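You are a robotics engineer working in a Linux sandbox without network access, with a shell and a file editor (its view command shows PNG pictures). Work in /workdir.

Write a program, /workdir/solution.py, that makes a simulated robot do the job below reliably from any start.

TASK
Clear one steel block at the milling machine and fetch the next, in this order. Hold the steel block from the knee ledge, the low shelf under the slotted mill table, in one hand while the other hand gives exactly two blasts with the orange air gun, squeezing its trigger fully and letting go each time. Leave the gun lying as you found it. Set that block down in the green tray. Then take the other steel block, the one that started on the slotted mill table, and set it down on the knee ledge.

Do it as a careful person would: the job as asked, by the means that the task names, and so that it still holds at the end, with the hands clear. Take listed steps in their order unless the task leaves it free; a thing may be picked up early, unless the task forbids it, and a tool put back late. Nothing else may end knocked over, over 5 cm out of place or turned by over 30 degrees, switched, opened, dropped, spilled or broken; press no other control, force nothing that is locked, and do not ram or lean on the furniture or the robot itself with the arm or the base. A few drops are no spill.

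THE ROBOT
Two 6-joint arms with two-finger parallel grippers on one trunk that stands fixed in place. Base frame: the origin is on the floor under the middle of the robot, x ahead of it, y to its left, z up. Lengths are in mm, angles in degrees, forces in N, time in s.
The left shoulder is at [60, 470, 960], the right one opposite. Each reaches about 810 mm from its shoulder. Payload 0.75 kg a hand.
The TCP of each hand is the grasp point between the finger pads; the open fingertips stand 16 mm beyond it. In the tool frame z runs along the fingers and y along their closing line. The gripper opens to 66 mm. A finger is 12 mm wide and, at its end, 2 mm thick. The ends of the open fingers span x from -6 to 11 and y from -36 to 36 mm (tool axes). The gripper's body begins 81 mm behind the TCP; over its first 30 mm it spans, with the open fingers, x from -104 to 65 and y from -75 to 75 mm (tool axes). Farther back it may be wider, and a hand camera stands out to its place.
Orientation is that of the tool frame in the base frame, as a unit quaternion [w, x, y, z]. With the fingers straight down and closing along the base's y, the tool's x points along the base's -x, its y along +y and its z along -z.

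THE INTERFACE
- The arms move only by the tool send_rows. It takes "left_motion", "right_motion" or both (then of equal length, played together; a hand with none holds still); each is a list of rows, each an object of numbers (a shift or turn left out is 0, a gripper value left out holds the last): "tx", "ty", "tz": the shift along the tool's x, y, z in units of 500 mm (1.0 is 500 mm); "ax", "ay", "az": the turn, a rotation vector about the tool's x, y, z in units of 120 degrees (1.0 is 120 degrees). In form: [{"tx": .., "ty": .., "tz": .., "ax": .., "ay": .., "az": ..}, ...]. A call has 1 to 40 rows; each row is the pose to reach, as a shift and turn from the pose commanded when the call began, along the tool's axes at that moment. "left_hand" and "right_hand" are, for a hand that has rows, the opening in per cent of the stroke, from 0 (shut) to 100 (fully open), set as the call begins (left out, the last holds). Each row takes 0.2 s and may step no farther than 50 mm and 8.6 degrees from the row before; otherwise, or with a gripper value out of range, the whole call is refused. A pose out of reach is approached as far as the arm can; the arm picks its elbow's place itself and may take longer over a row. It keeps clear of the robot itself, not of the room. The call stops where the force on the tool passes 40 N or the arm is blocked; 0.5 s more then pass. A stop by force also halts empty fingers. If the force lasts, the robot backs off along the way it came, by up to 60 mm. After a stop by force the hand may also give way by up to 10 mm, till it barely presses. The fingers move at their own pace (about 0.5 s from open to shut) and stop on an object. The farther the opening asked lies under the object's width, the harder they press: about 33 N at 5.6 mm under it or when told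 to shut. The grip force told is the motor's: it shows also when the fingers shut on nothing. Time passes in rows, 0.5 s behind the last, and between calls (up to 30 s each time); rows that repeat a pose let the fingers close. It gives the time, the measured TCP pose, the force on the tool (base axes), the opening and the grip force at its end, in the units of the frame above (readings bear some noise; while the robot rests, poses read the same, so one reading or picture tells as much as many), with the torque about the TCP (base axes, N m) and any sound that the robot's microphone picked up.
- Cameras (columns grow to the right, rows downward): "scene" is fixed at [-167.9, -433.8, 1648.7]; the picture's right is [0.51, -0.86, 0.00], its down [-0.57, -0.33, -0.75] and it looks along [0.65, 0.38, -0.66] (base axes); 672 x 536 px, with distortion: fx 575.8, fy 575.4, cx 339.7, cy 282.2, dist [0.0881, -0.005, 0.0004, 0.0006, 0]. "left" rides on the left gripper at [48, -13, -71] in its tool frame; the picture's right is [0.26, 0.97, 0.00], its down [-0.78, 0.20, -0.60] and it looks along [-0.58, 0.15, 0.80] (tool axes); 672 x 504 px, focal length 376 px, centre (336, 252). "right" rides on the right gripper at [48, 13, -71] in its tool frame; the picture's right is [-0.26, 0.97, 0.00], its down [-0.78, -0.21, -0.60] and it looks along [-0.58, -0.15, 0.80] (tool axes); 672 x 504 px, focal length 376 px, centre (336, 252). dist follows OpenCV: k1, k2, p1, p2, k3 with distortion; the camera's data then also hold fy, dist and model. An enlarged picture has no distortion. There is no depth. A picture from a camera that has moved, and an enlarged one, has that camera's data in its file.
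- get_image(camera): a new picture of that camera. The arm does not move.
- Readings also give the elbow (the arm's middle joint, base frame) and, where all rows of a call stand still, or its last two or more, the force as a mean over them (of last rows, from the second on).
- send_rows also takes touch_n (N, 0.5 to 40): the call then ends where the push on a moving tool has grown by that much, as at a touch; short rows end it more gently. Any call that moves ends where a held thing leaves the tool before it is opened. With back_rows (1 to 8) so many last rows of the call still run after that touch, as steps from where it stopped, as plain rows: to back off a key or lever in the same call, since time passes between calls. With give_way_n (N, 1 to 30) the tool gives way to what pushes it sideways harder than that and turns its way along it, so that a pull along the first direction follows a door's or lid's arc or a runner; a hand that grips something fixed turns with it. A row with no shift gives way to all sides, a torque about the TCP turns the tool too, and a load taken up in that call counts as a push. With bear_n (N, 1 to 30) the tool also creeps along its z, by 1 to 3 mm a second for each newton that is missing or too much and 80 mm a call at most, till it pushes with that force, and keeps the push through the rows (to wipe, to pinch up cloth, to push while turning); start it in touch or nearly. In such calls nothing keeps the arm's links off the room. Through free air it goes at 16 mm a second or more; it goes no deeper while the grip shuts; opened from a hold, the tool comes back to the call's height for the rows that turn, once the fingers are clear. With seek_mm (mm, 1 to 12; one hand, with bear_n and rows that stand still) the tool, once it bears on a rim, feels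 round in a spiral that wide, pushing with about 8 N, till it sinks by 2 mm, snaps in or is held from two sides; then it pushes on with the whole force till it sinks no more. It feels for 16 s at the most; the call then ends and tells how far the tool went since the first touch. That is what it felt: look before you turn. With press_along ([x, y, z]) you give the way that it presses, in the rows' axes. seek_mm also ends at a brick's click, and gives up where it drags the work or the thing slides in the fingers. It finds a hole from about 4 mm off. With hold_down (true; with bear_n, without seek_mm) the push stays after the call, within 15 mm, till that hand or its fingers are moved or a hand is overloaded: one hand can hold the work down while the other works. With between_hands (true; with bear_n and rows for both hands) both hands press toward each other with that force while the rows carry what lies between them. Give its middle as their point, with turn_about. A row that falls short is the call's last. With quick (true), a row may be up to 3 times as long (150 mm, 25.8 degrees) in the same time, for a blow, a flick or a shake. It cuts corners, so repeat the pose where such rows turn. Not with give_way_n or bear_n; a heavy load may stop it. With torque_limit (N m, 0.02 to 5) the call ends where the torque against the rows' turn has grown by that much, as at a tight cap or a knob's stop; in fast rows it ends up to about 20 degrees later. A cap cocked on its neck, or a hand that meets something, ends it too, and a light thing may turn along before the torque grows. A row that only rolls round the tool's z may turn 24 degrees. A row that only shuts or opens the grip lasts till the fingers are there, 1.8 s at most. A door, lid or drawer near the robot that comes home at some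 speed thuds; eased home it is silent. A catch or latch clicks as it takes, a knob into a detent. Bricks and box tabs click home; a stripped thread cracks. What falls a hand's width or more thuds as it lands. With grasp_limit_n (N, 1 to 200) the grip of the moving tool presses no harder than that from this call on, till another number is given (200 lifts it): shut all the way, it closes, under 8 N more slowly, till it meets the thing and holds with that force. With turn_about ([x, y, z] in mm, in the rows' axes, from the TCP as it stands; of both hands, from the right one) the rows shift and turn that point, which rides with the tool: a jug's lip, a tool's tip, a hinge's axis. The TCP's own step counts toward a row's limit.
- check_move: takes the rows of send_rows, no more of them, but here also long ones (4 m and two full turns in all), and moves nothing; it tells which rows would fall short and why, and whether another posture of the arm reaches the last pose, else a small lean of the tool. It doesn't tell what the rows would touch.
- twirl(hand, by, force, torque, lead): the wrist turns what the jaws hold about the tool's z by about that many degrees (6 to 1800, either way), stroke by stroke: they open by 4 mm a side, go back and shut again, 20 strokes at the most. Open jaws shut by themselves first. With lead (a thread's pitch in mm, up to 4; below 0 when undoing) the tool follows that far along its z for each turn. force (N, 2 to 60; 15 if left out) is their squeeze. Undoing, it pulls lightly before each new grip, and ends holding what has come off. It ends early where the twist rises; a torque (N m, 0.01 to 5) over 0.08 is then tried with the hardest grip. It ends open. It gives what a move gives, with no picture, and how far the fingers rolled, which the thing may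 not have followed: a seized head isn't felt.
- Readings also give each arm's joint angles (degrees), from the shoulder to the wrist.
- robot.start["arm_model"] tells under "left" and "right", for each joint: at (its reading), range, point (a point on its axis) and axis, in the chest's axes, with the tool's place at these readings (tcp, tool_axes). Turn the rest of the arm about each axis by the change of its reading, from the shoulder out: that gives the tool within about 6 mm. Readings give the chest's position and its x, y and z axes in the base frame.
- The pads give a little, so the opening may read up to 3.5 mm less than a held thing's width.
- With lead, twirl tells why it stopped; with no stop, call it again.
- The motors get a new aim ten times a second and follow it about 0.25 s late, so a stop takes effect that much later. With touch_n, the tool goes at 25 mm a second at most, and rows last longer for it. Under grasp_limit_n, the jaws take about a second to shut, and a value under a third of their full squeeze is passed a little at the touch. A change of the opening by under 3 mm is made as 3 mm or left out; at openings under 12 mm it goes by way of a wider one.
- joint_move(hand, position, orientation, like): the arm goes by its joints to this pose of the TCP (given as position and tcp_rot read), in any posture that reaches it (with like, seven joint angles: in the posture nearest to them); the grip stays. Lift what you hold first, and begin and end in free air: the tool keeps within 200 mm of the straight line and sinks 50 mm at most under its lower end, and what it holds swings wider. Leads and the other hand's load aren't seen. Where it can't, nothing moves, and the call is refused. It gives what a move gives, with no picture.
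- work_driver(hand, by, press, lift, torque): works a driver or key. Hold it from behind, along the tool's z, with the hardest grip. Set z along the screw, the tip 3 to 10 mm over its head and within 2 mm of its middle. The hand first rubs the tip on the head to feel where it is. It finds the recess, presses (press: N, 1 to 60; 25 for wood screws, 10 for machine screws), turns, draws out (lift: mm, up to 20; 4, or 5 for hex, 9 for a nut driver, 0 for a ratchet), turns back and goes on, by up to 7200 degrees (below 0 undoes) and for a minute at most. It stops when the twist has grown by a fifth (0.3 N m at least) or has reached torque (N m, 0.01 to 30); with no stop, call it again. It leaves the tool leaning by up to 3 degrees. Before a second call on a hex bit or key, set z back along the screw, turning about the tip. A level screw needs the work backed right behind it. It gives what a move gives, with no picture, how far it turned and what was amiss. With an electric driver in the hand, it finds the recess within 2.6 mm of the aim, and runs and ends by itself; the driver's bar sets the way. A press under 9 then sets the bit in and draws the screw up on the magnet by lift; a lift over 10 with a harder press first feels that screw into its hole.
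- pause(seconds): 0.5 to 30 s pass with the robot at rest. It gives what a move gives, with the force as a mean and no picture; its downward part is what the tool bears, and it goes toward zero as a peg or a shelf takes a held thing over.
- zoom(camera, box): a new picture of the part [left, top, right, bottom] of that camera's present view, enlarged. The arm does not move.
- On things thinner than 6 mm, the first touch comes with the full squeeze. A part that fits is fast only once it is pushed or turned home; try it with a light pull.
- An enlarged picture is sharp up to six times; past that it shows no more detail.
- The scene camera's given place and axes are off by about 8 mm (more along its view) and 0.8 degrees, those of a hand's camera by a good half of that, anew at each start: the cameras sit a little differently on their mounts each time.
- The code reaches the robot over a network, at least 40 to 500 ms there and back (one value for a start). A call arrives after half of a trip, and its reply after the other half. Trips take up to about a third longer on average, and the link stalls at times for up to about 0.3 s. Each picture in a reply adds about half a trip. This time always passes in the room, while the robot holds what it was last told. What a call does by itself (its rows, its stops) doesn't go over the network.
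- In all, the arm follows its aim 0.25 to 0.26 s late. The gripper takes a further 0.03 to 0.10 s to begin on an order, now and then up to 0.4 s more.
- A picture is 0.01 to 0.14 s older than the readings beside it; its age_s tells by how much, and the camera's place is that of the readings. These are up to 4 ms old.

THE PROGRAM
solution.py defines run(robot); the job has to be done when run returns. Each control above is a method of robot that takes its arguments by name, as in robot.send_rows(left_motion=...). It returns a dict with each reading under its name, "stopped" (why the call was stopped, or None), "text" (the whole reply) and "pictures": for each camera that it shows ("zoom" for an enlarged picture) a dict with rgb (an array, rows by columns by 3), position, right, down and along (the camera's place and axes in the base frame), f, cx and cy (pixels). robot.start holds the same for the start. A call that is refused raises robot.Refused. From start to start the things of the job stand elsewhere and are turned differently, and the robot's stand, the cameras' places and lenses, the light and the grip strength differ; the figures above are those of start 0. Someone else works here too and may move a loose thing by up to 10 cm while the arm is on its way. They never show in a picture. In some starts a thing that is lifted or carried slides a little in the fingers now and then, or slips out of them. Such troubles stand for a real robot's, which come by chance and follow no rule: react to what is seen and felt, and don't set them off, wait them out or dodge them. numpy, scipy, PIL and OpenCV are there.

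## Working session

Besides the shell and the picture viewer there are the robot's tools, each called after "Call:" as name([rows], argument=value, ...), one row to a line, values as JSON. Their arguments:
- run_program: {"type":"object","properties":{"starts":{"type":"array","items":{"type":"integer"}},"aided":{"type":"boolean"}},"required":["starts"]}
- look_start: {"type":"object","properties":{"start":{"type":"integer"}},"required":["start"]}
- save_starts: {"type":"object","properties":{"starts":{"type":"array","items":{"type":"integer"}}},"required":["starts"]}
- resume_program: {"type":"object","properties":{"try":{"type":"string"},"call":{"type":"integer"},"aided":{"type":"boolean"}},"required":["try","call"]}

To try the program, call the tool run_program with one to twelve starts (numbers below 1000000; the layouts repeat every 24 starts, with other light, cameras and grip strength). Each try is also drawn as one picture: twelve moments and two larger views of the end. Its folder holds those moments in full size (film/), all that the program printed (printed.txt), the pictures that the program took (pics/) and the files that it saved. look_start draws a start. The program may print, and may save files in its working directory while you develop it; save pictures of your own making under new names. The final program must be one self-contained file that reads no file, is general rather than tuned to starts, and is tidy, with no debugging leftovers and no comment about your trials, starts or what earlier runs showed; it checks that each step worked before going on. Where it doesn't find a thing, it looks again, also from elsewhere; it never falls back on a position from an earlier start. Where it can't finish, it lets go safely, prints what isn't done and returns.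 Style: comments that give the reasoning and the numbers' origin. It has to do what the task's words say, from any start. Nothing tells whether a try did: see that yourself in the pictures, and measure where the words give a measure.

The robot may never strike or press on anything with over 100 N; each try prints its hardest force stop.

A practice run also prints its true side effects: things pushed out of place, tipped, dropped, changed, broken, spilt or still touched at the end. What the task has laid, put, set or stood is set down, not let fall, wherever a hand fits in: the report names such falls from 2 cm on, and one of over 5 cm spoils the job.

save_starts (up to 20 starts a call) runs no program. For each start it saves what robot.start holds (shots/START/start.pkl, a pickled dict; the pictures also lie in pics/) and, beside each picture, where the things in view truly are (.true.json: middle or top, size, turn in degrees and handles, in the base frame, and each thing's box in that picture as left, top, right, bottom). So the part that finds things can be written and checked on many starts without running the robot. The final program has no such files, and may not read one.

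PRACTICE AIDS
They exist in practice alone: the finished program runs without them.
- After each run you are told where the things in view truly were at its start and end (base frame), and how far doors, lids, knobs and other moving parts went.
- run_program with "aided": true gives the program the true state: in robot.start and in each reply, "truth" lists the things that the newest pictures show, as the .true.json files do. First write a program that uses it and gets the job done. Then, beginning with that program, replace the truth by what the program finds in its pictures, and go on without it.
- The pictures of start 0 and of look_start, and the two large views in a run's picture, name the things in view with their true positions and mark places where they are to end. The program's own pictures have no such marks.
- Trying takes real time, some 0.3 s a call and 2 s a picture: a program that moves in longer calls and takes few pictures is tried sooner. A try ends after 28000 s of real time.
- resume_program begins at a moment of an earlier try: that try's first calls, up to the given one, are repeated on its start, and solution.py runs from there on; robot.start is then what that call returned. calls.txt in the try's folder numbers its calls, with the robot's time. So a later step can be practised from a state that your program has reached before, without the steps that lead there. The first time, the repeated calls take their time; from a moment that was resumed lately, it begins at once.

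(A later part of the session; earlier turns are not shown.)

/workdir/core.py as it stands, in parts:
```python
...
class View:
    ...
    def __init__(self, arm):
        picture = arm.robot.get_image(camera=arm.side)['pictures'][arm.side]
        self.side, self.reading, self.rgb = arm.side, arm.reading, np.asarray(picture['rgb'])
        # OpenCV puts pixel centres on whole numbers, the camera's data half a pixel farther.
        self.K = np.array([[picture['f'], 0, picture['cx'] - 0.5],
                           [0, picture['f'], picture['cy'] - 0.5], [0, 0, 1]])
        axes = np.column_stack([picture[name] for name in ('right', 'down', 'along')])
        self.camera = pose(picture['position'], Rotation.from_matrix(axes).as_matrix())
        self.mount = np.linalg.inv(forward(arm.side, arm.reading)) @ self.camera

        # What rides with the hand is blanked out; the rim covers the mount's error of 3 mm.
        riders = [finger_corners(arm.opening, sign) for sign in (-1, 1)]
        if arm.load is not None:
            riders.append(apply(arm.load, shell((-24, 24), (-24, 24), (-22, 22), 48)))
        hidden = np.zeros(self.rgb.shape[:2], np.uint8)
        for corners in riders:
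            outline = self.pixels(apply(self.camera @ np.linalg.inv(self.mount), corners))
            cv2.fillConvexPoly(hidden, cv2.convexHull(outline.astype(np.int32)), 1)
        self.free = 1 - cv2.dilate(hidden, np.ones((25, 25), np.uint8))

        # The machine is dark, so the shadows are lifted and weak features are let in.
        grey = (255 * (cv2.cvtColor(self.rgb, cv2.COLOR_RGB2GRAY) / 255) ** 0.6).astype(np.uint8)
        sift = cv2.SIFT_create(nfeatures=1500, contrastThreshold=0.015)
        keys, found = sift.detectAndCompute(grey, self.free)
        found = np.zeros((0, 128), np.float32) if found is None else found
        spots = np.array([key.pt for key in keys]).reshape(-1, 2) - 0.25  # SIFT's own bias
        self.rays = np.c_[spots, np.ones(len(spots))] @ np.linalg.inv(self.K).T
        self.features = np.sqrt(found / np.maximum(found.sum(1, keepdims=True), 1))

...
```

Call:
run_program(starts=[424,425,426,427,428,429,430,431,432,433,434,435])

```text
start 424: the program ran to its end; ended at 359 s after 125 calls; force stops 0; side effects: none; picture: runs/033_start424/film.png
truly, at the start (base frame, mm): half-chamfered steel block middle [422.0, 76.0, 746.0], turned 10.0 degrees; orange air gun trigger middle [417.0, -134.0, 738.0], turned to -0.0 degrees (shut 0.0, open 14.0); green tray top [560.0, 206.0, 942.0], turned -91.0 degrees; raw steel block middle [661.0, -284.0, 958.0], turned 75.0 degrees; mill knee ledge top [400.0, -75.0, 728.0], turned -90.0 degrees; table lock lever middle [470.0, 65.0, 815.0], turned to 0.0 degrees (shut 0.0, open 70.0); saddle lock lever middle [463.0, -272.0, 805.0], turned to 0.0 degrees (shut 0.0, open 70.0); green tray middle [560.0, 206.0, 954.0], turned -90.0 degrees; spindle middle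 [625.0, -70.0, 1168.0], turned to 0.0 degrees (shut 0.0, open 360.0); flat file middle [631.0, -476.0, 947.0], turned -94.0 degrees; quill lock lever middle [593.0, -198.0, 1332.0], turned to 0.0 degrees (shut 0.0, open 80.0); mill table middle [599.0, -46.0, 911.0], slid to 0.0 (shut -60.0, open 60.0); air blow gun middle [402.0, -101.0, 739.0], turned -94.0 degrees; quill middle [625.0, -70.0, 1292.0], slid to -0.0 (shut 0.0, open 60.0); saddle middle [615.0, -75.0, 806.0], slid to 0.0 (shut -20.0, open 40.0); cross feed handwheel middle [306.0, -73.0, 645.0], turned to 0.0 degrees (shut 0.0, open 360.0)
truly, at the end (base frame, mm): half-chamfered steel block middle [567.0, 206.0, 962.0], turned 0.0 degrees; orange air gun trigger middle [417.0, -137.0, 738.0], turned to -0.0 degrees (shut 0.0, open 14.0); green tray top [560.0, 206.0, 942.0], turned -91.0 degrees; raw steel block middle [398.0, 66.0, 746.0], turned 112.0 degrees; mill knee ledge top [400.0, -75.0, 728.0], turned -90.0 degrees; flat file middle [631.0, -476.0, 947.0], turned -94.0 degrees; left table handwheel middle [558.0, 486.0, 873.0], turned to 0.0 degrees (shut 0.0, open 360.0); green tray middle [560.0, 206.0, 954.0], turned -90.0 degrees; saddle lock lever middle [463.0, -272.0, 805.0], turned to 0.0 degrees (shut 0.0, open 70.0); right table handwheel middle [578.0, -586.0, 858.0], turned to 0.0 degrees (shut 0.0, open 360.0); quill lock lever middle [593.0, -198.0, 1332.0], turned to 0.0 degrees (shut 0.0, open 80.0)
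truly, parts that move: orange air gun trigger turns from 0 (shut) to 14 (open) degrees: -0 at the start, -0 to 14 on the way, -0 at the end; table lock lever turns from 0 (shut) to 70 (open) degrees: 0 at the start, 0 to 0 on the way, 0 at the end; saddle lock lever turns from 0 (shut) to 70 (open) degrees: 0 at the start, 0 to 0 on the way, 0 at the end; spindle turns from 0 (shut) to 360 (open) degrees: 0 at the start, 0 to 0 on the way, 0 at the end; quill lock lever turns from 0 (shut) to 80 (open) degrees: 0 at the start, 0 to 0 on the way, 0 at the end; mill table slides from -60 (shut) to 60 (open) mm: 0 at the start, 0 to 0 on the way, 0 at the end; quill slides from 0 (shut) to 60 (open) mm: -0 at the start, -0 to -0 on the way, -0 at the end; saddle slides from -20 (shut) to 40 (open) mm: 0 at the start, 0 to 0 on the way, 0 at the end
Done.

start 425: the program ran to its end; ended at 372 s after 129 calls; force stops 0; side effects: none; picture: runs/033_start425/film.png
truly, at the start (base frame, mm): half-chamfered steel block middle [406.0, 69.0, 746.0], turned -23.0 degrees; orange air gun trigger middle [417.0, -134.0, 738.0], turned to -0.0 degrees (shut 0.0, open 14.0); green tray top [560.0, 205.0, 942.0], turned -91.0 degrees; raw steel block middle [561.0, -256.0, 958.0], turned -161.0 degrees; mill knee ledge top [400.0, -75.0, 728.0], turned -90.0 degrees; spindle middle [625.0, -70.0, 1168.0], turned to 0.0 degrees (shut 0.0, open 360.0); mains switch middle [458.0, -125.0, 1422.0], turned to 90.0 degrees (shut 0.0, open 90.0); green tray middle [560.0, 205.0, 954.0], turned -90.0 degrees; table lock lever middle [470.0, 65.0, 815.0], turned to 0.0 degrees (shut 0.0, open 70.0); quill middle [625.0, -70.0, 1292.0], slid to -0.0 (shut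 0.0, open 60.0); saddle lock lever middle [463.0, -272.0, 805.0], turned to 0.0 degrees (shut 0.0, open 70.0); mill table middle [599.0, -46.0, 911.0], slid to 0.0 (shut -60.0, open 60.0); air blow gun middle [402.0, -101.0, 739.0], turned -94.0 degrees; flat file middle [631.0, -476.0, 947.0], turned -94.0 degrees
truly, at the end (base frame, mm): half-chamfered steel block middle [566.0, 206.0, 962.0], turned -3.0 degrees; orange air gun trigger middle [416.0, -138.0, 738.0], turned to -0.0 degrees (shut 0.0, open 14.0); green tray top [560.0, 205.0, 942.0], turned -91.0 degrees; raw steel block middle [399.0, 63.0, 746.0], turned -161.0 degrees; mill knee ledge top [400.0, -75.0, 728.0], turned -90.0 degrees; flat file middle [631.0, -476.0, 947.0], turned -94.0 degrees; green tray middle [560.0, 205.0, 954.0], turned -90.0 degrees; saddle lock lever middle [463.0, -272.0, 805.0], turned to 0.0 degrees (shut 0.0, open 70.0); right table handwheel middle [578.0, -586.0, 858.0], turned to 0.0 degrees (shut 0.0, open 360.0)
truly, parts that move: orange air gun trigger turns from 0 (shut) to 14 (open) degrees: -0 at the start, -0 to 14 on the way, -0 at the end; spindle turns from 0 (shut) to 360 (open) degrees: 0 at the start, 0 to 0 on the way, 0 at the end; mains switch turns from 0 (shut) to 90 (open) degrees: 90 at the start, 90 to 90 on the way, 90 at the end; table lock lever turns from 0 (shut) to 70 (open) degrees: 0 at the start, 0 to 0 on the way, 0 at the end; quill slides from 0 (shut) to 60 (open) mm: -0 at the start, -0 to -0 on the way, -0 at the end; saddle lock lever turns from 0 (shut) to 70 (open) degrees: 0 at the start, 0 to 0 on the way, 0 at the end; mill table slides from -60 (shut) to 60 (open) mm: 0 at the start, 0 to 0 on the way, 0 at the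 end; saddle slides from -20 (shut) to 40 (open) mm: 0 at the start, 0 to 0 on the way, 0 at the end
Done.

start 426: the program ran to its end; ended at 357 s after 127 calls; force stops 0; side effects: none; picture: runs/033_start426/film.png
truly, at the start (base frame, mm): half-chamfered steel block middle [400.0, 71.0, 746.0], turned -73.0 degrees; orange air gun trigger middle [417.0, -134.0, 738.0], turned to -0.0 degrees (shut 0.0, open 14.0); green tray top [560.0, 205.0, 942.0], turned -91.0 degrees; raw steel block middle [693.0, -324.0, 958.0], turned -19.0 degrees; mill knee ledge top [400.0, -75.0, 728.0], turned -90.0 degrees; mains switch middle [458.0, -125.0, 1422.0], turned to 90.0 degrees (shut 0.0, open 90.0); green tray middle [560.0, 205.0, 954.0], turned -90.0 degrees; table lock lever middle [470.0, 65.0, 815.0], turned to 0.0 degrees (shut 0.0, open 70.0); quill lock lever middle [593.0, -198.0, 1332.0], turned to 0.0 degrees (shut 0.0, open 80.0); spindle middle [625.0, -70.0, 1168.0], turned to 0.0 degrees (shut 0.0, open 360.0); saddle lock lever middle [463.0, -272.0, 805.0], turned to 0.0 degrees (shut 0.0, open 70.0); speed dial middle [458.0, -125.0, 1475.0], turned to 0.0 degrees (shut -50.0, open 50.0); mill table middle [599.0, -46.0, 911.0], slid to 0.0 (shut -60.0, open 60.0); quill middle [625.0, -70.0, 1292.0], slid to -0.0 (shut 0.0, open 60.0); air blow gun middle [402.0, -101.0, 739.0], turned -94.0 degrees; flat file middle [631.0, -476.0, 947.0], turned -94.0 degrees
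truly, at the end (base frame, mm): half-chamfered steel block middle [567.0, 209.0, 962.0], turned -90.0 degrees; orange air gun trigger middle [416.0, -137.0, 738.0], turned to -0.0 degrees (shut 0.0, open 14.0); green tray top [560.0, 205.0, 942.0], turned -91.0 degrees; raw steel block middle [395.0, 67.0, 746.0], turned 28.0 degrees; mill knee ledge top [400.0, -75.0, 728.0], turned -90.0 degrees; flat file middle [631.0, -476.0, 947.0], turned -94.0 degrees; left table handwheel middle [558.0, 485.0, 873.0], turned to 0.0 degrees (shut 0.0, open 360.0); green tray middle [560.0, 205.0, 954.0], turned -90.0 degrees; saddle lock lever middle [463.0, -272.0, 805.0], turned to 0.0 degrees (shut 0.0, open 70.0); right table handwheel middle [578.0, -586.0, 858.0], turned to 0.0 degrees (shut 0.0, open 360.0); quill lock lever middle [593.0, -198.0, 1332.0], turned to 0.0 degrees (shut 0.0, open 80.0)
truly, parts that move: orange air gun trigger turns from 0 (shut) to 14 (open) degrees: -0 at the start, -0 to 14 on the way, -0 at the end; mains switch turns from 0 (shut) to 90 (open) degrees: 90 at the start, 90 to 90 on the way, 90 at the end; table lock lever turns from 0 (shut) to 70 (open) degrees: 0 at the start, 0 to 0 on the way, 0 at the end; quill lock lever turns from 0 (shut) to 80 (open) degrees: 0 at the start, 0 to 0 on the way, 0 at the end; spindle turns from 0 (shut) to 360 (open) degrees: 0 at the start, 0 to 0 on the way, 0 at the end; saddle lock lever turns from 0 (shut) to 70 (open) degrees: 0 at the start, 0 to 0 on the way, 0 at the end; speed dial turns from -50 (shut) to 50 (open) degrees: 0 at the start, 0 to 0 on the way, 0 at the end; mill table slides from -60 (shut) to 60 (open) mm: 0 at the start, 0 to 0 on the way, 0 at the end
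Done.

start 427: the program ran to its end; ended at 396 s after 146 calls; force stops 0; side effects: none; picture: runs/033_start427/film.png
truly, at the start (base frame, mm): half-chamfered steel block middle [419.0, 64.0, 747.0], turned 6.0 degrees; orange air gun trigger middle [417.0, -134.0, 738.0], turned to -0.0 degrees (shut 0.0, open 14.0); green tray top [560.0, 206.0, 942.0], turned -91.0 degrees; raw steel block middle [633.0, -377.0, 958.0], turned -99.0 degrees; mill knee ledge top [400.0, -75.0, 728.0], turned -90.0 degrees; mains switch middle [458.0, -125.0, 1422.0], turned to 90.0 degrees (shut 0.0, open 90.0); spindle middle [625.0, -70.0, 1168.0], turned to 0.0 degrees (shut 0.0, open 360.0); left table handwheel middle [558.0, 486.0, 873.0], turned to 0.0 degrees (shut 0.0, open 360.0); saddle lock lever middle [463.0, -272.0, 805.0], turned to 0.0 degrees (shut 0.0, open 70.0); quill middle [625.0, -70.0, 1292.0], slid to -0.0 (shut 0.0, open 60.0); green tray middle [560.0, 206.0, 954.0], turned -90.0 degrees; flat file middle [631.0, -476.0, 947.0], turned -94.0 degrees; air blow gun middle [402.0, -101.0, 739.0], turned -94.0 degrees; mill table middle [599.0, -46.0, 911.0], slid to 0.0 (shut -60.0, open 60.0)
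truly, at the end (base frame, mm): half-chamfered steel block middle [556.0, 207.0, 962.0], turned 10.0 degrees; orange air gun trigger middle [416.0, -139.0, 738.0], turned to -0.0 degrees (shut 0.0, open 14.0); green tray top [560.0, 206.0, 942.0], turned -91.0 degrees; raw steel block middle [388.0, 66.0, 746.0], turned -59.0 degrees; mill knee ledge top [400.0, -75.0, 728.0], turned -90.0 degrees; flat file middle [631.0, -476.0, 947.0], turned -94.0 degrees; green tray middle [560.0, 206.0, 954.0], turned -90.0 degrees; saddle lock lever middle [463.0, -272.0, 805.0], turned to 0.0 degrees (shut 0.0, open 70.0); right table handwheel middle [578.0, -586.0, 858.0], turned to 0.0 degrees (shut 0.0, open 360.0)
truly, parts that move: orange air gun trigger turns from 0 (shut) to 14 (open) degrees: -0 at the start, -0 to 14 on the way, -0 at the end; mains switch turns from 0 (shut) to 90 (open) degrees: 90 at the start, 90 to 90 on the way, 90 at the end; spindle turns from 0 (shut) to 360 (open) degrees: 0 at the start, 0 to 0 on the way, 0 at the end; left table handwheel turns from 0 (shut) to 360 (open) degrees: 0 at the start, 0 to 0 on the way, 0 at the end; saddle lock lever turns from 0 (shut) to 70 (open) degrees: 0 at the start, 0 to 0 on the way, 0 at the end; quill slides from 0 (shut) to 60 (open) mm: -0 at the start, -0 to -0 on the way, -0 at the end; mill table slides from -60 (shut) to 60 (open) mm: 0 at the start, 0 to 0 on the way, 0 at the end; right table handwheel turns from 0 (shut) to 360 (open) degrees: 0 at the start, 0 to 0 on the way, 0 at the end
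the left arm stopped in row 1 (left hand): the held thing left the tool; the commanded pose is now the measured one
the block from the ledge is not in the left hand
Done.

start 428: the program ran to its end; ended at 377 s after 126 calls; force stops 0; side effects: none; picture: runs/033_start428/film.png
truly, at the start (base frame, mm): half-chamfered steel block middle [418.0, 73.0, 746.0], turned 15.0 degrees; orange air gun trigger middle [417.0, -134.0, 738.0], turned to -0.0 degrees (shut 0.0, open 14.0); green tray top [560.0, 206.0, 942.0], turned -91.0 degrees; raw steel block middle [634.0, -339.0, 958.0], turned -170.0 degrees; mill knee ledge top [400.0, -75.0, 728.0], turned -90.0 degrees; spindle middle [625.0, -70.0, 1168.0], turned to 0.0 degrees (shut 0.0, open 360.0); quill lock lever middle [593.0, -198.0, 1332.0], turned to 0.0 degrees (shut 0.0, open 80.0); table lock lever middle [470.0, 65.0, 815.0], turned to 0.0 degrees (shut 0.0, open 70.0); green tray middle [560.0, 206.0, 954.0], turned -90.0 degrees; saddle lock lever middle [463.0, -272.0, 805.0], turned to 0.0 degrees (shut 0.0, open 70.0); quill middle [625.0, -70.0, 1292.0], slid to -0.0 (shut 0.0, open 60.0); mill table middle [599.0, -46.0, 911.0], slid to 0.0 (shut -60.0, open 60.0); air blow gun middle [402.0, -101.0, 739.0], turned -94.0 degrees; flat file middle [631.0, -476.0, 947.0], turned -94.0 degrees
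truly, at the end (base frame, mm): half-chamfered steel block middle [562.0, 200.0, 962.0], turned 1.0 degrees; orange air gun trigger middle [417.0, -137.0, 738.0], turned to -0.0 degrees (shut 0.0, open 14.0); green tray top [560.0, 206.0, 942.0], turned -91.0 degrees; raw steel block middle [392.0, 64.0, 746.0], turned -148.0 degrees; mill knee ledge top [400.0, -75.0, 728.0], turned -90.0 degrees; flat file middle [631.0, -476.0, 947.0], turned -94.0 degrees; left table handwheel middle [558.0, 486.0, 873.0], turned to 0.0 degrees (shut 0.0, open 360.0); green tray middle [560.0, 206.0, 954.0], turned -90.0 degrees; saddle lock lever middle [463.0, -272.0, 805.0], turned to 0.0 degrees (shut 0.0, open 70.0); right table handwheel middle [578.0, -586.0, 858.0], turned to 0.0 degrees (shut 0.0, open 360.0); quill lock lever middle [593.0, -198.0, 1332.0], turned to 0.0 degrees (shut 0.0, open 80.0)
truly, parts that move: orange air gun trigger turns from 0 (shut) to 14 (open) degrees: -0 at the start, -0 to 14 on the way, -0 at the end; spindle turns from 0 (shut) to 360 (open) degrees: 0 at the start, 0 to 0 on the way, 0 at the end; quill lock lever turns from 0 (shut) to 80 (open) degrees: 0 at the start, 0 to 0 on the way, 0 at the end; table lock lever turns from 0 (shut) to 70 (open) degrees: 0 at the start, 0 to 0 on the way, 0 at the end; saddle lock lever turns from 0 (shut) to 70 (open) degrees: 0 at the start, 0 to 0 on the way, 0 at the end; quill slides from 0 (shut) to 60 (open) mm: -0 at the start, -0 to -0 on the way, -0 at the end; mill table slides from -60 (shut) to 60 (open) mm: 0 at the start, 0 to 0 on the way, 0 at the end; left table handwheel turns from 0 (shut) to 360 (open) degrees: 0 at the start, 0 to 0 on the way, 0 at the end
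Done.

start 429: the program ran to its end; ended at 407 s after 132 calls; force stops 0; side effects: none; picture: runs/033_start429/film.png
truly, at the start (base frame, mm): half-chamfered steel block middle [392.0, 65.0, 746.0], turned -76.0 degrees; orange air gun trigger middle [417.0, -134.0, 738.0], turned to -0.0 degrees (shut 0.0, open 14.0); green tray top [560.0, 206.0, 942.0], turned -91.0 degrees; raw steel block middle [567.0, -236.0, 958.0], turned -18.0 degrees; mill knee ledge top [400.0, -75.0, 728.0], turned -90.0 degrees; spindle middle [625.0, -70.0, 1168.0], turned to 0.0 degrees (shut 0.0, open 360.0); quill lock lever middle [593.0, -198.0, 1332.0], turned to 0.0 degrees (shut 0.0, open 80.0); green tray middle [560.0, 206.0, 954.0], turned -90.0 degrees; table lock lever middle [470.0, 65.0, 815.0], turned to 0.0 degrees (shut 0.0, open 70.0); saddle lock lever middle [463.0, -272.0, 805.0], turned to 0.0 degrees (shut 0.0, open 70.0); quill middle [625.0, -70.0, 1292.0], slid to -0.0 (shut 0.0, open 60.0); mill table middle [599.0, -46.0, 911.0], slid to 0.0 (shut -60.0, open 60.0); air blow gun middle [402.0, -101.0, 739.0], turned -94.0 degrees; flat file middle [631.0, -476.0, 947.0], turned -94.0 degrees
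truly, at the end (base frame, mm): half-chamfered steel block middle [562.0, 204.0, 962.0], turned -100.0 degrees; orange air gun trigger middle [415.0, -139.0, 738.0], turned to -0.0 degrees (shut 0.0, open 14.0); green tray top [560.0, 206.0, 942.0], turned -91.0 degrees; raw steel block middle [397.0, 65.0, 746.0], turned 20.0 degrees; flat file middle [631.0, -476.0, 947.0], turned -94.0 degrees; left table handwheel middle [558.0, 486.0, 873.0], turned to 0.0 degrees (shut 0.0, open 360.0); green tray middle [560.0, 206.0, 954.0], turned -90.0 degrees; saddle lock lever middle [463.0, -272.0, 805.0], turned to 0.0 degrees (shut 0.0, open 70.0); right table handwheel middle [578.0, -586.0, 858.0], turned to 0.0 degrees (shut 0.0, open 360.0); quill lock lever middle [593.0, -198.0, 1332.0], turned to 0.0 degrees (shut 0.0, open 80.0)
truly, parts that move: orange air gun trigger turns from 0 (shut) to 14 (open) degrees: -0 at the start, -0 to 14 on the way, -0 at the end; spindle turns from 0 (shut) to 360 (open) degrees: 0 at the start, 0 to 0 on the way, 0 at the end; quill lock lever turns from 0 (shut) to 80 (open) degrees: 0 at the start, 0 to 0 on the way, 0 at the end; table lock lever turns from 0 (shut) to 70 (open) degrees: 0 at the start, 0 to 0 on the way, 0 at the end; saddle lock lever turns from 0 (shut) to 70 (open) degrees: 0 at the start, 0 to 0 on the way, 0 at the end; quill slides from 0 (shut) to 60 (open) mm: -0 at the start, -0 to -0 on the way, -0 at the end; mill table slides from -60 (shut) to 60 (open) mm: 0 at the start, 0 to 0 on the way, 0 at the end; left table handwheel turns from 0 (shut) to 360 (open) degrees: 0 at the start, 0 to 0 on the way, 0 at the end
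Done.

start 430: the program ran to its end; ended at 320 s after 119 calls; force stops 0; side effects: none; picture: runs/033_start430/film.png
truly, at the start (base frame, mm): half-chamfered steel block middle [415.0, 73.0, 746.0], turned -79.0 degrees; orange air gun trigger middle [417.0, -134.0, 738.0], turned to -0.0 degrees (shut 0.0, open 14.0); green tray top [560.0, 206.0, 942.0], turned -91.0 degrees; raw steel block middle [568.0, -250.0, 958.0], turned -45.0 degrees; mill knee ledge top [400.0, -75.0, 728.0], turned -90.0 degrees; spindle middle [625.0, -70.0, 1168.0], turned to 0.0 degrees (shut 0.0, open 360.0); green tray middle [560.0, 206.0, 954.0], turned -90.0 degrees; table lock lever middle [470.0, 65.0, 815.0], turned to 0.0 degrees (shut 0.0, open 70.0); saddle lock lever middle [463.0, -272.0, 805.0], turned to 0.0 degrees (shut 0.0, open 70.0); quill middle [625.0, -70.0, 1292.0], slid to -0.0 (shut 0.0, open 60.0); mill table middle [599.0, -46.0, 911.0], slid to 0.0 (shut -60.0, open 60.0); air blow gun middle [402.0, -101.0, 739.0], turned -94.0 degrees; flat file middle [631.0, -476.0, 947.0], turned -94.0 degrees
truly, at the end (base frame, mm): half-chamfered steel block middle [563.0, 207.0, 962.0], turned -89.0 degrees; orange air gun trigger middle [416.0, -137.0, 738.0], turned to -0.0 degrees (shut 0.0, open 14.0); green tray top [560.0, 206.0, 942.0], turned -91.0 degrees; raw steel block middle [394.0, 63.0, 746.0], turned -20.0 degrees; mill knee ledge top [400.0, -75.0, 728.0], turned -90.0 degrees; flat file middle [631.0, -476.0, 947.0], turned -94.0 degrees; green tray middle [560.0, 206.0, 954.0], turned -90.0 degrees; right table handwheel middle [578.0, -586.0, 858.0], turned to 0.0 degrees (shut 0.0, open 360.0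); saddle lock lever middle [463.0, -272.0, 805.0], turned to 0.0 degrees (shut 0.0, open 70.0)
truly, parts that move: orange air gun trigger turns from 0 (shut) to 14 (open) degrees: -0 at the start, -0 to 14 on the way, -0 at the end; spindle turns from 0 (shut) to 360 (open) degrees: 0 at the start, 0 to 0 on the way, 0 at the end; table lock lever turns from 0 (shut) to 70 (open) degrees: 0 at the start, 0 to 0 on the way, 0 at the end; saddle lock lever turns from 0 (shut) to 70 (open) degrees: 0 at the start, 0 to 0 on the way, 0 at the end; quill slides from 0 (shut) to 60 (open) mm: -0 at the start, -0 to -0 on the way, -0 at the end; mill table slides from -60 (shut) to 60 (open) mm: 0 at the start, 0 to 0 on the way, 0 at the end; left table handwheel turns from 0 (shut) to 360 (open) degrees: 0 at the start, 0 to 0 on the way, 0 at the end; right table handwheel turns from 0 (shut) to 360 (open) degrees: 0 at the start, 0 to 0 on the way, 0 at the end
Done.

start 431: the program ran to its end; ended at 1124 s after 234 calls; force stops 0; side effects: block knee tipped; block knee is still touched; block knee was dropped, not set down; half-chamfered steel block was let fall 60 cm into its place; picture: runs/033_start431/film.png
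truly, at the start (base frame, mm): half-chamfered steel block middle [423.0, 73.0, 746.0], turned 36.0 degrees; orange air gun trigger middle [417.0, -134.0, 738.0], turned to -0.0 degrees (shut 0.0, open 14.0); green tray top [560.0, 205.0, 942.0], turned -91.0 degrees; raw steel block middle [558.0, -409.0, 958.0], turned -9.0 degrees; mill knee ledge top [400.0, -75.0, 728.0], turned -90.0 degrees; quill lock lever middle [593.0, -198.0, 1332.0], turned to 0.0 degrees (shut 0.0, open 80.0); spindle middle [625.0, -70.0, 1168.0], turned to 0.0 degrees (shut 0.0, open 360.0); quill middle [625.0, -70.0, 1292.0], slid to -0.0 (shut 0.0, open 60.0); left table handwheel middle [558.0, 485.0, 873.0], turned to 0.0 degrees (shut 0.0, open 360.0); saddle lock lever middle [463.0, -272.0, 805.0], turned to 0.0 degrees (shut 0.0, open 70.0); mill table middle [599.0, -46.0, 911.0], slid to 0.0 (shut -60.0, open 60.0); green tray middle [560.0, 205.0, 954.0], turned -90.0 degrees; air blow gun middle [402.0, -101.0, 739.0], turned -94.0 degrees; flat file middle [631.0, -476.0, 947.0], turned -94.0 degrees
truly, at the end (base frame, mm): half-chamfered steel block middle [8.0, 136.0, 161.0], turned -177.0 degrees; orange air gun trigger middle [414.0, -140.0, 738.0], turned to -0.0 degrees (shut 0.0, open 14.0); green tray top [560.0, 205.0, 942.0], turned -91.0 degrees; raw steel block middle [558.0, -409.0, 958.0], turned -9.0 degrees; mill knee ledge top [400.0, -75.0, 728.0], turned -90.0 degrees; flat file middle [631.0, -476.0, 947.0], turned -94.0 degrees; left table handwheel middle [558.0, 485.0, 873.0], turned to 0.0 degrees (shut 0.0, open 360.0); green tray middle [560.0, 205.0, 954.0], turned -90.0 degrees; saddle lock lever middle [463.0, -272.0, 805.0], turned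 to 0.0 degrees (shut 0.0, open 70.0); right table handwheel middle [578.0, -586.0, 858.0], turned to 0.0 degrees (shut 0.0, open 360.0); quill lock lever middle [593.0, -198.0, 1332.0], turned to 0.0 degrees (shut 0.0, open 80.0)
truly, parts that move: orange air gun trigger turns from 0 (shut) to 14 (open) degrees: -0 at the start, -0 to 14 on the way, -0 at the end; quill lock lever turns from 0 (shut) to 80 (open) degrees: 0 at the start, 0 to 0 on the way, 0 at the end; spindle turns from 0 (shut) to 360 (open) degrees: 0 at the start, 0 to 0 on the way, 0 at the end; quill slides from 0 (shut) to 60 (open) mm: -0 at the start, -0 to -0 on the way, -0 at the end; left table handwheel turns from 0 (shut) to 360 (open) degrees: 0 at the start, 0 to 0 on the way, 0 at the end; saddle lock lever turns from 0 (shut) to 70 (open) degrees: 0 at the start, 0 to 0 on the way, 0 at the end; mill table slides from -60 (shut) to 60 (open) mm: 0 at the start, 0 to 0 on the way, 0 at the end; right table handwheel turns from 0 (shut) to 360 (open) degrees: 0 at the start, 0 to 0 on the way, 0 at the end
the left arm stopped in row 7 (left hand): the held thing left the tool; the commanded pose is now the measured one
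the block from the ledge is not in the left hand
the block from the ledge is not seen
the block from the ledge is not seen
the block from the ledge is not seen
the block from the ledge is not seen
the block from the ledge is not seen
the block from the ledge is not seen
the block from the ledge is not seen
Not done: setting the block from the ledge in the tray; setting the block from the table on the ledge; making sure that the air gun lies as it was found

start 432: the program ran to its end; ended at 364 s after 127 calls; force stops 0; side effects: none; picture: runs/033_start432/film.png
truly, at the start (base frame, mm): half-chamfered steel block middle [392.0, 65.0, 746.0], turned -76.0 degrees; orange air gun trigger middle [417.0, -134.0, 738.0], turned to -0.0 degrees (shut 0.0, open 14.0); green tray top [560.0, 205.0, 942.0], turned -91.0 degrees; raw steel block middle [636.0, -374.0, 958.0], turned -77.0 degrees; mill knee ledge top [400.0, -75.0, 728.0], turned -90.0 degrees; spindle middle [625.0, -70.0, 1168.0], turned to 0.0 degrees (shut 0.0, open 360.0); quill lock lever middle [593.0, -198.0, 1332.0], turned to 0.0 degrees (shut 0.0, open 80.0); table lock lever middle [470.0, 65.0, 815.0], turned to 0.0 degrees (shut 0.0, open 70.0); green tray middle [560.0, 205.0, 954.0], turned -90.0 degrees; saddle lock lever middle [463.0, -272.0, 805.0], turned to 0.0 degrees (shut 0.0, open 70.0); quill middle [625.0, -70.0, 1292.0], slid to -0.0 (shut 0.0, open 60.0); mill table middle [599.0, -46.0, 911.0], slid to 0.0 (shut -60.0, open 60.0); air blow gun middle [402.0, -101.0, 739.0], turned -94.0 degrees; flat file middle [631.0, -476.0, 947.0], turned -94.0 degrees
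truly, at the end (base frame, mm): half-chamfered steel block middle [560.0, 207.0, 962.0], turned -100.0 degrees; orange air gun trigger middle [417.0, -138.0, 738.0], turned to -0.0 degrees (shut 0.0, open 14.0); green tray top [560.0, 205.0, 942.0], turned -91.0 degrees; raw steel block middle [399.0, 67.0, 746.0], turned -60.0 degrees; mill knee ledge top [400.0, -75.0, 728.0], turned -90.0 degrees; flat file middle [631.0, -476.0, 947.0], turned -94.0 degrees; left table handwheel middle [558.0, 485.0, 873.0], turned to 0.0 degrees (shut 0.0, open 360.0); green tray middle [560.0, 205.0, 954.0], turned -90.0 degrees; saddle lock lever middle [463.0, -272.0, 805.0], turned to 0.0 degrees (shut 0.0, open 70.0); right table handwheel middle [578.0, -586.0, 858.0], turned to 0.0 degrees (shut 0.0, open 360.0); quill lock lever middle [593.0, -198.0, 1332.0], turned to 0.0 degrees (shut 0.0, open 80.0)
truly, parts that move: orange air gun trigger turns from 0 (shut) to 14 (open) degrees: -0 at the start, -0 to 14 on the way, -0 at the end; spindle turns from 0 (shut) to 360 (open) degrees: 0 at the start, 0 to 0 on the way, 0 at the end; quill lock lever turns from 0 (shut) to 80 (open) degrees: 0 at the start, 0 to 0 on the way, 0 at the end; table lock lever turns from 0 (shut) to 70 (open) degrees: 0 at the start, 0 to 0 on the way, 0 at the end; saddle lock lever turns from 0 (shut) to 70 (open) degrees: 0 at the start, 0 to 0 on the way, 0 at the end; quill slides from 0 (shut) to 60 (open) mm: -0 at the start, -0 to -0 on the way, -0 at the end; mill table slides from -60 (shut) to 60 (open) mm: 0 at the start, 0 to 0 on the way, 0 at the end; left table handwheel turns from 0 (shut) to 360 (open) degrees: 0 at the start, 0 to 0 on the way, 0 at the end
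Done.

start 433: the program ran to its end; ended at 318 s after 128 calls; force stops 0; side effects: none; picture: runs/033_start433/film.png
truly, at the start (base frame, mm): half-chamfered steel block middle [413.0, -29.0, 746.0], turned 77.0 degrees; orange air gun trigger middle [417.0, -234.0, 738.0], turned to -0.0 degrees (shut 0.0, open 14.0); green tray top [560.0, 106.0, 942.0], turned -91.0 degrees; raw steel block middle [633.0, -313.0, 958.0], turned -175.0 degrees; mill knee ledge top [400.0, -175.0, 728.0], turned -90.0 degrees; left table handwheel middle [558.0, 386.0, 873.0], turned to 0.0 degrees (shut 0.0, open 360.0); mains switch middle [458.0, -225.0, 1422.0], turned to 90.0 degrees (shut 0.0, open 90.0); spindle middle [625.0, -170.0, 1168.0], turned to 0.0 degrees (shut 0.0, open 360.0); quill lock lever middle [593.0, -298.0, 1332.0], turned to 0.0 degrees (shut 0.0, open 80.0); saddle lock lever middle [463.0, -372.0, 805.0], turned to 0.0 degrees (shut 0.0, open 70.0); quill middle [625.0, -170.0, 1292.0], slid to -0.0 (shut 0.0, open 60.0); speed dial middle [458.0, -225.0, 1475.0], turned to 0.0 degrees (shut -50.0, open 50.0); mill table middle [599.0, -146.0, 911.0], slid to 0.0 (shut -60.0, open 60.0); air blow gun middle [402.0, -201.0, 739.0], turned -94.0 degrees; flat file middle [631.0, -576.0, 947.0], turned -94.0 degrees; table lock lever middle [470.0, -35.0, 815.0], turned to 0.0 degrees (shut 0.0, open 70.0)
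truly, at the end (base frame, mm): half-chamfered steel block middle [566.0, 106.0, 962.0], turned 70.0 degrees; orange air gun trigger middle [416.0, -238.0, 738.0], turned to -0.0 degrees (shut 0.0, open 14.0); green tray top [560.0, 106.0, 942.0], turned -91.0 degrees; raw steel block middle [396.0, -34.0, 746.0], turned -160.0 degrees; mill knee ledge top [400.0, -175.0, 728.0], turned -90.0 degrees; flat file middle [631.0, -576.0, 947.0], turned -94.0 degrees; left table handwheel middle [558.0, 386.0, 873.0], turned to 0.0 degrees (shut 0.0, open 360.0); saddle lock lever middle [463.0, -372.0, 805.0], turned to 0.0 degrees (shut 0.0, open 70.0); quill lock lever middle [593.0, -298.0, 1332.0], turned to 0.0 degrees (shut 0.0, open 80.0); mains switch middle [458.0, -225.0, 1422.0], turned to 90.0 degrees (shut 0.0, open 90.0); spindle middle [625.0, -170.0, 1168.0], turned to 0.0 degrees (shut 0.0, open 360.0); speed dial middle [458.0, -225.0, 1475.0], turned to 0.0 degrees (shut -50.0, open 50.0)
truly, parts that move: orange air gun trigger turns from 0 (shut) to 14 (open) degrees: -0 at the start, -0 to 14 on the way, -0 at the end; left table handwheel turns from 0 (shut) to 360 (open) degrees: 0 at the start, 0 to 0 on the way, 0 at the end; mains switch turns from 0 (shut) to 90 (open) degrees: 90 at the start, 90 to 90 on the way, 90 at the end; spindle turns from 0 (shut) to 360 (open) degrees: 0 at the start, 0 to 0 on the way, 0 at the end; quill lock lever turns from 0 (shut) to 80 (open) degrees: 0 at the start, 0 to 0 on the way, 0 at the end; saddle lock lever turns from 0 (shut) to 70 (open) degrees: 0 at the start, 0 to 0 on the way, 0 at the end; quill slides from 0 (shut) to 60 (open) mm: -0 at the start, -0 to -0 on the way, -0 at the end; speed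 dial turns from -50 (shut) to 50 (open) degrees: 0 at the start, 0 to 0 on the way, 0 at the end
Done.

start 434: the program ran to its end; ended at 406 s after 146 calls; force stops 0; side effects: none; picture: runs/033_start434/film.png
truly, at the start (base frame, mm): half-chamfered steel block middle [425.0, 69.0, 746.0], turned 59.0 degrees; orange air gun trigger middle [417.0, -134.0, 738.0], turned to -0.0 degrees (shut 0.0, open 14.0); green tray top [560.0, 205.0, 942.0], turned -91.0 degrees; raw steel block middle [685.0, -364.0, 958.0], turned 105.0 degrees; mill knee ledge top [400.0, -75.0, 728.0], turned -90.0 degrees; spindle middle [625.0, -70.0, 1168.0], turned to 0.0 degrees (shut 0.0, open 360.0); quill lock lever middle [593.0, -198.0, 1332.0], turned to 0.0 degrees (shut 0.0, open 80.0); green tray middle [560.0, 205.0, 954.0], turned -90.0 degrees; table lock lever middle [470.0, 65.0, 815.0], turned to 0.0 degrees (shut 0.0, open 70.0); saddle lock lever middle [463.0, -272.0, 805.0], turned to 0.0 degrees (shut 0.0, open 70.0); quill middle [625.0, -70.0, 1292.0], slid to -0.0 (shut 0.0, open 60.0); mill table middle [599.0, -46.0, 911.0], slid to 0.0 (shut -60.0, open 60.0); air blow gun middle [402.0, -101.0, 739.0], turned -94.0 degrees; flat file middle [631.0, -476.0, 947.0], turned -94.0 degrees
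truly, at the end (base frame, mm): half-chamfered steel block middle [567.0, 210.0, 962.0], turned 89.0 degrees; orange air gun trigger middle [413.0, -139.0, 738.0], turned to -0.0 degrees (shut 0.0, open 14.0); green tray top [560.0, 205.0, 942.0], turned -91.0 degrees; raw steel block middle [396.0, 64.0, 746.0], turned 111.0 degrees; mill knee ledge top [400.0, -75.0, 728.0], turned -90.0 degrees; flat file middle [631.0, -476.0, 947.0], turned -94.0 degrees; left table handwheel middle [558.0, 485.0, 873.0], turned to 0.0 degrees (shut 0.0, open 360.0); green tray middle [560.0, 205.0, 954.0], turned -90.0 degrees; saddle lock lever middle [463.0, -272.0, 805.0], turned to 0.0 degrees (shut 0.0, open 70.0); right table handwheel middle [578.0, -586.0, 858.0], turned to 0.0 degrees (shut 0.0, open 360.0); quill lock lever middle [593.0, -198.0, 1332.0], turned to 0.0 degrees (shut 0.0, open 80.0)
truly, parts that move: orange air gun trigger turns from 0 (shut) to 14 (open) degrees: -0 at the start, -0 to 14 on the way, -0 at the end; spindle turns from 0 (shut) to 360 (open) degrees: 0 at the start, 0 to 0 on the way, 0 at the end; quill lock lever turns from 0 (shut) to 80 (open) degrees: 0 at the start, 0 to 0 on the way, 0 at the end; table lock lever turns from 0 (shut) to 70 (open) degrees: 0 at the start, 0 to 0 on the way, 0 at the end; saddle lock lever turns from 0 (shut) to 70 (open) degrees: 0 at the start, 0 to 0 on the way, 0 at the end; quill slides from 0 (shut) to 60 (open) mm: -0 at the start, -0 to -0 on the way, -0 at the end; mill table slides from -60 (shut) to 60 (open) mm: 0 at the start, 0 to 0 on the way, 0 at the end; left table handwheel turns from 0 (shut) to 360 (open) degrees: 0 at the start, 0 to 0 on the way, 0 at the end
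the left arm stopped in row 4 (left hand): the held thing left the tool; the commanded pose is now the measured one
the block from the ledge is not in the left hand
Done.

start 435: the program ran to its end; ended at 415 s after 125 calls; force stops 0; side effects: none; picture: runs/033_start435/film.png
truly, at the start (base frame, mm): half-chamfered steel block middle [392.0, 15.0, 746.0], turned -76.0 degrees; orange air gun trigger middle [417.0, -184.0, 738.0], turned to -0.0 degrees (shut 0.0, open 14.0); green tray top [560.0, 155.0, 942.0], turned -91.0 degrees; raw steel block middle [593.0, -322.0, 958.0], turned -82.0 degrees; mill knee ledge top [400.0, -125.0, 728.0], turned -90.0 degrees; spindle middle [625.0, -120.0, 1168.0], turned to 0.0 degrees (shut 0.0, open 360.0); saddle lock lever middle [463.0, -322.0, 805.0], turned to 0.0 degrees (shut 0.0, open 70.0); table lock lever middle [470.0, 15.0, 815.0], turned to 0.0 degrees (shut 0.0, open 70.0); green tray middle [560.0, 155.0, 954.0], turned -90.0 degrees; flat file middle [631.0, -526.0, 947.0], turned -94.0 degrees; mill table middle [599.0, -96.0, 911.0], slid to 0.0 (shut -60.0, open 60.0); quill middle [625.0, -120.0, 1292.0], slid to -0.0 (shut 0.0, open 60.0); air blow gun middle [402.0, -151.0, 739.0], turned -94.0 degrees; saddle middle [615.0, -125.0, 806.0], slid to 0.0 (shut -20.0, open 40.0)
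truly, at the end (base frame, mm): half-chamfered steel block middle [554.0, 164.0, 962.0], turned -99.0 degrees; orange air gun trigger middle [416.0, -188.0, 738.0], turned to -0.0 degrees (shut 0.0, open 14.0); green tray top [560.0, 155.0, 942.0], turned -91.0 degrees; raw steel block middle [399.0, 14.0, 746.0], turned -101.0 degrees; mill knee ledge top [400.0, -125.0, 728.0], turned -90.0 degrees; flat file middle [631.0, -526.0, 947.0], turned -94.0 degrees; left table handwheel middle [558.0, 435.0, 873.0], turned to 0.0 degrees (shut 0.0, open 360.0); green tray middle [560.0, 155.0, 954.0], turned -90.0 degrees; right table handwheel middle [578.0, -636.0, 858.0], turned to 0.0 degrees (shut 0.0, open 360.0)
truly, parts that move: orange air gun trigger turns from 0 (shut) to 14 (open) degrees: -0 at the start, -0 to 14 on the way, -0 at the end; spindle turns from 0 (shut) to 360 (open) degrees: 0 at the start, 0 to 0 on the way, 0 at the end; saddle lock lever turns from 0 (shut) to 70 (open) degrees: 0 at the start, 0 to 0 on the way, 0 at the end; table lock lever turns from 0 (shut) to 70 (open) degrees: 0 at the start, 0 to 0 on the way, 0 at the end; mill table slides from -60 (shut) to 60 (open) mm: 0 at the start, 0 to 0 on the way, 0 at the end; quill slides from 0 (shut) to 60 (open) mm: -0 at the start, -0 to -0 on the way, -0 at the end; saddle slides from -20 (shut) to 40 (open) mm: 0 at the start, 0 to 0 on the way, 0 at the end; left table handwheel turns from 0 (shut) to 360 (open) degrees: 0 at the start, 0 to 0 on the way, 0 at the end
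Done.
```

```bash
cd /workdir; sed -n 28,85p runs/033_start431/calls.txt | tr '\n' ';'; echo; ls runs/033_start431/pics | grep png | head -30 | tr '\n' ' '; ls runs/033_start431/film; echo; for s in 427 434; do echo $s; sed -n 34,90p runs/033_start$s/calls.txt | cut -c1-22 | tr '\n' ';' | sed 's/send_rows/R/g;s/get_image/I/g;s/ s / /g'; echo; done; cat t12.py
```

```text
28 60.9 s send_rows;29 61.4 s get_image;30 66.1 s send_rows;31 66.6 s get_image;32 72.2 s send_rows;33 86.3 s send_rows;34 95.1 s send_rows;35 95.5 s get_image;36 127.1 s send_rows;37 139.6 s send_rows;38 145.7 s send_rows;39 147.5 s send_rows;40 147.9 s get_image;41 150.6 s send_rows;42 151.9 s send_rows;43 154.0 s send_rows;44 155.9 s send_rows;45 157.4 s pause;46 159.0 s send_rows;47 160.3 s send_rows;48 161.7 s pause;49 165.8 s send_rows;50 167.1 s send_rows;51 176.4 s send_rows;52 179.0 s send_rows;53 179.7 s get_image;54 182.0 s send_rows;55 184.5 s send_rows;56 185.1 s get_image;57 188.3 s send_rows;58 189.5 s send_rows;59 191.0 s pause;60 192.9 s send_rows;61 194.3 s send_rows;62 195.8 s pause;63 197.7 s send_rows;64 199.1 s send_rows;65 200.2 s send_rows;66 202.0 s send_rows;67 205.8 s send_rows;68 206.2 s get_image;69 209.8 s send_rows;70 216.3 s send_rows;71 217.9 s pause;72 224.6 s send_rows;73 227.5 s send_rows;74 229.0 s pause;75 230.5 s pause;76 232.1 s send_rows;77 240.2 s send_rows;78 240.8 s get_image;79 245.0 s send_rows;80 245.5 s get_image;81 255.8 s send_rows;82 259.0 s send_rows;83 259.5 s get_image;84 269.0 s send_rows;85 269.5 s get_image;
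000_left.png 000_right.png 000_scene.png 010_right.png 012_right.png 015_right.png 018_right.png 021_right.png 023_right.png 027_left.png 030_left.png 032_left.png 035_left.png 038_left.png 041_left.png 048_left.png 056_left.png 072_right.png 075_right.png 089_right.png 102_right.png 104_right.png 108_left.png 110_left.png 115_left.png 117_left.png 120_left.png 125_left.png 129_left.png 136_left.png 00_0s.png
01_24s.png
02_66s.png
03_127s.png
04_166s.png
05_210s.png
06_306s.png
07_402s.png
08_515s.png
09_676s.png
10_952s.png
11_1124s.png

427
34 79.5 R;35 79.7 I;36 112.1 R;37 112.3 I;38 114.4 R;39 116.2 R;40 117.0 R;41 118.5 R;42 119.7 pause;43 120.9 R;44 121.9 R;45 122.8 R;46 124.0 pause;47 125.2 pause;48 126.5 R;49 128.4 R;50 130.8 R;51 130.9 I;52 163.3 R;53 163.5 I;54 166.5 R;55 167.3 R;56 168.9 R;57 169.9 R;58 170.7 R;59 172.2 R;60 173.3 pause;61 174.5 R;62 175.6 R;63 176.7 pause;64 182.9 R;65 183.7 R;66 192.3 R;67 194.6 R;68 194.7 I;69 196.4 R;70 198.5 R;71 198.6 I;72 201.2 R;73 202.3 pause;74 203.8 R;75 204.8 R;76 205.9 pause;77 207.6 R;78 208.7 R;79 209.5 R;80 210.9 R;81 211.8 R;82 215.2 R;83 215.3 I;84 219.7 R;85 225.7 R;86 227.2 R;87 228.3 pause;88 239.6 R;89 242.0 R;90 243.8 R;
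434
34 80.3 R;35 88.6 R;36 88.7 I;37 120.1 R;38 124.8 R;39 126.2 R;40 126.2 I;41 128.2 R;42 129.8 R;43 131.2 R;44 132.3 pause;45 133.4 R;46 134.4 R;47 135.4 pause;48 137.7 R;49 138.7 pause;50 139.8 pause;51 141.2 R;52 143.5 R;53 147.6 R;54 147.7 I;55 179.6 R;56 184.2 R;57 184.2 I;58 187.2 R;59 188.7 R;60 189.7 R;61 190.7 pause;62 191.9 R;63 192.8 R;64 193.9 pause;65 195.2 R;66 196.0 R;67 203.7 R;68 205.2 R;69 205.3 I;70 206.8 R;71 208.7 R;72 208.8 I;73 211.3 R;74 212.0 R;75 212.8 R;76 213.8 pause;77 215.3 R;78 216.3 R;79 217.3 pause;80 218.8 R;81 219.7 R;82 220.5 R;83 221.6 R;84 225.0 R;85 225.1 I;86 228.9 R;87 234.8 R;88 235.9 pause;89 245.7 R;90 248.5 R;
exec(open('sim.py').read().split("if __name__")[0])
def path(s):
    W=truth(s); Mi=np.linalg.inv(W['M']); out=[]
    class S2(Sim):
        def carry(j,arm,point,others=None):
            name,_=j.held[arm.side]
            legs,T,_=j.plan_carry(arm,name,arm.load,j.level(arm),j.stances(arm,name,arm.load,point,others),0 if others else LIFT)
            f=lambda q:(lambda B:(*apply(Mi,B[:3,3]).round().astype(int).tolist(),round(yaw_of(B))))(forward(arm.side,q)@arm.load)
            out.append(' '.join(f"{f(l[-1])}x{len(l)}".replace(' ','') for l in legs))
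            arm.go(legs); return T
    r=Robot(); r.W=W; r.rows=r.looks=0; r.least=(99,); r.check=False; r.set={}; r.grasps={}; j=r.job=S2(r); o=io.StringIO(); t=time.time()
    with contextlib.redirect_stdout(o): j.work()
    return f"{s} {o.getvalue().strip()[-20:]} {time.time()-t:.0f} M{W['M'][:2,3].round()} {list(r.grasps.values())}\n   "+'\n   '.join(out)
from multiprocessing import Pool
for l in Pool(2).imap(path,[int(a) for a in sys.argv[1:]]): print(l,flush=True)
```

View /workdir/runs/033_start431/film.png

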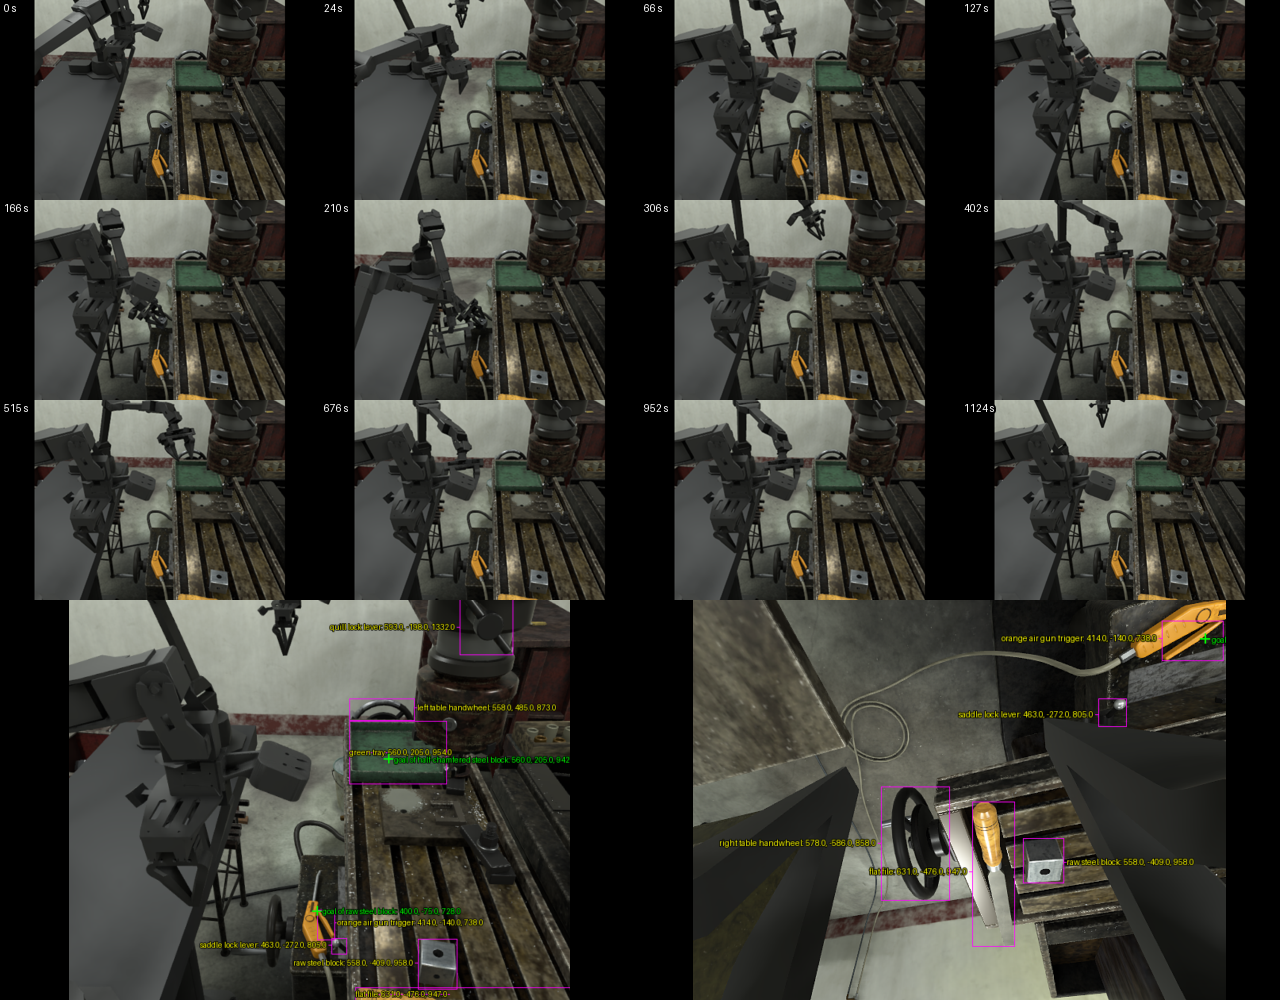

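```bash
cd /workdir; cat > solution.py <<'E'
from PIL import Image
import numpy as np
def run(robot):
    s = robot.start
    print(s['left_position'], s['left_tcp_rot'], s['left_gripper_width'], s['left_finger_force'], s.get('heard'))
    Image.fromarray(np.asarray(robot.get_image(camera='left')['pictures']['left']['rgb'])).save('held.png')
E
```

```text
(no output)
```

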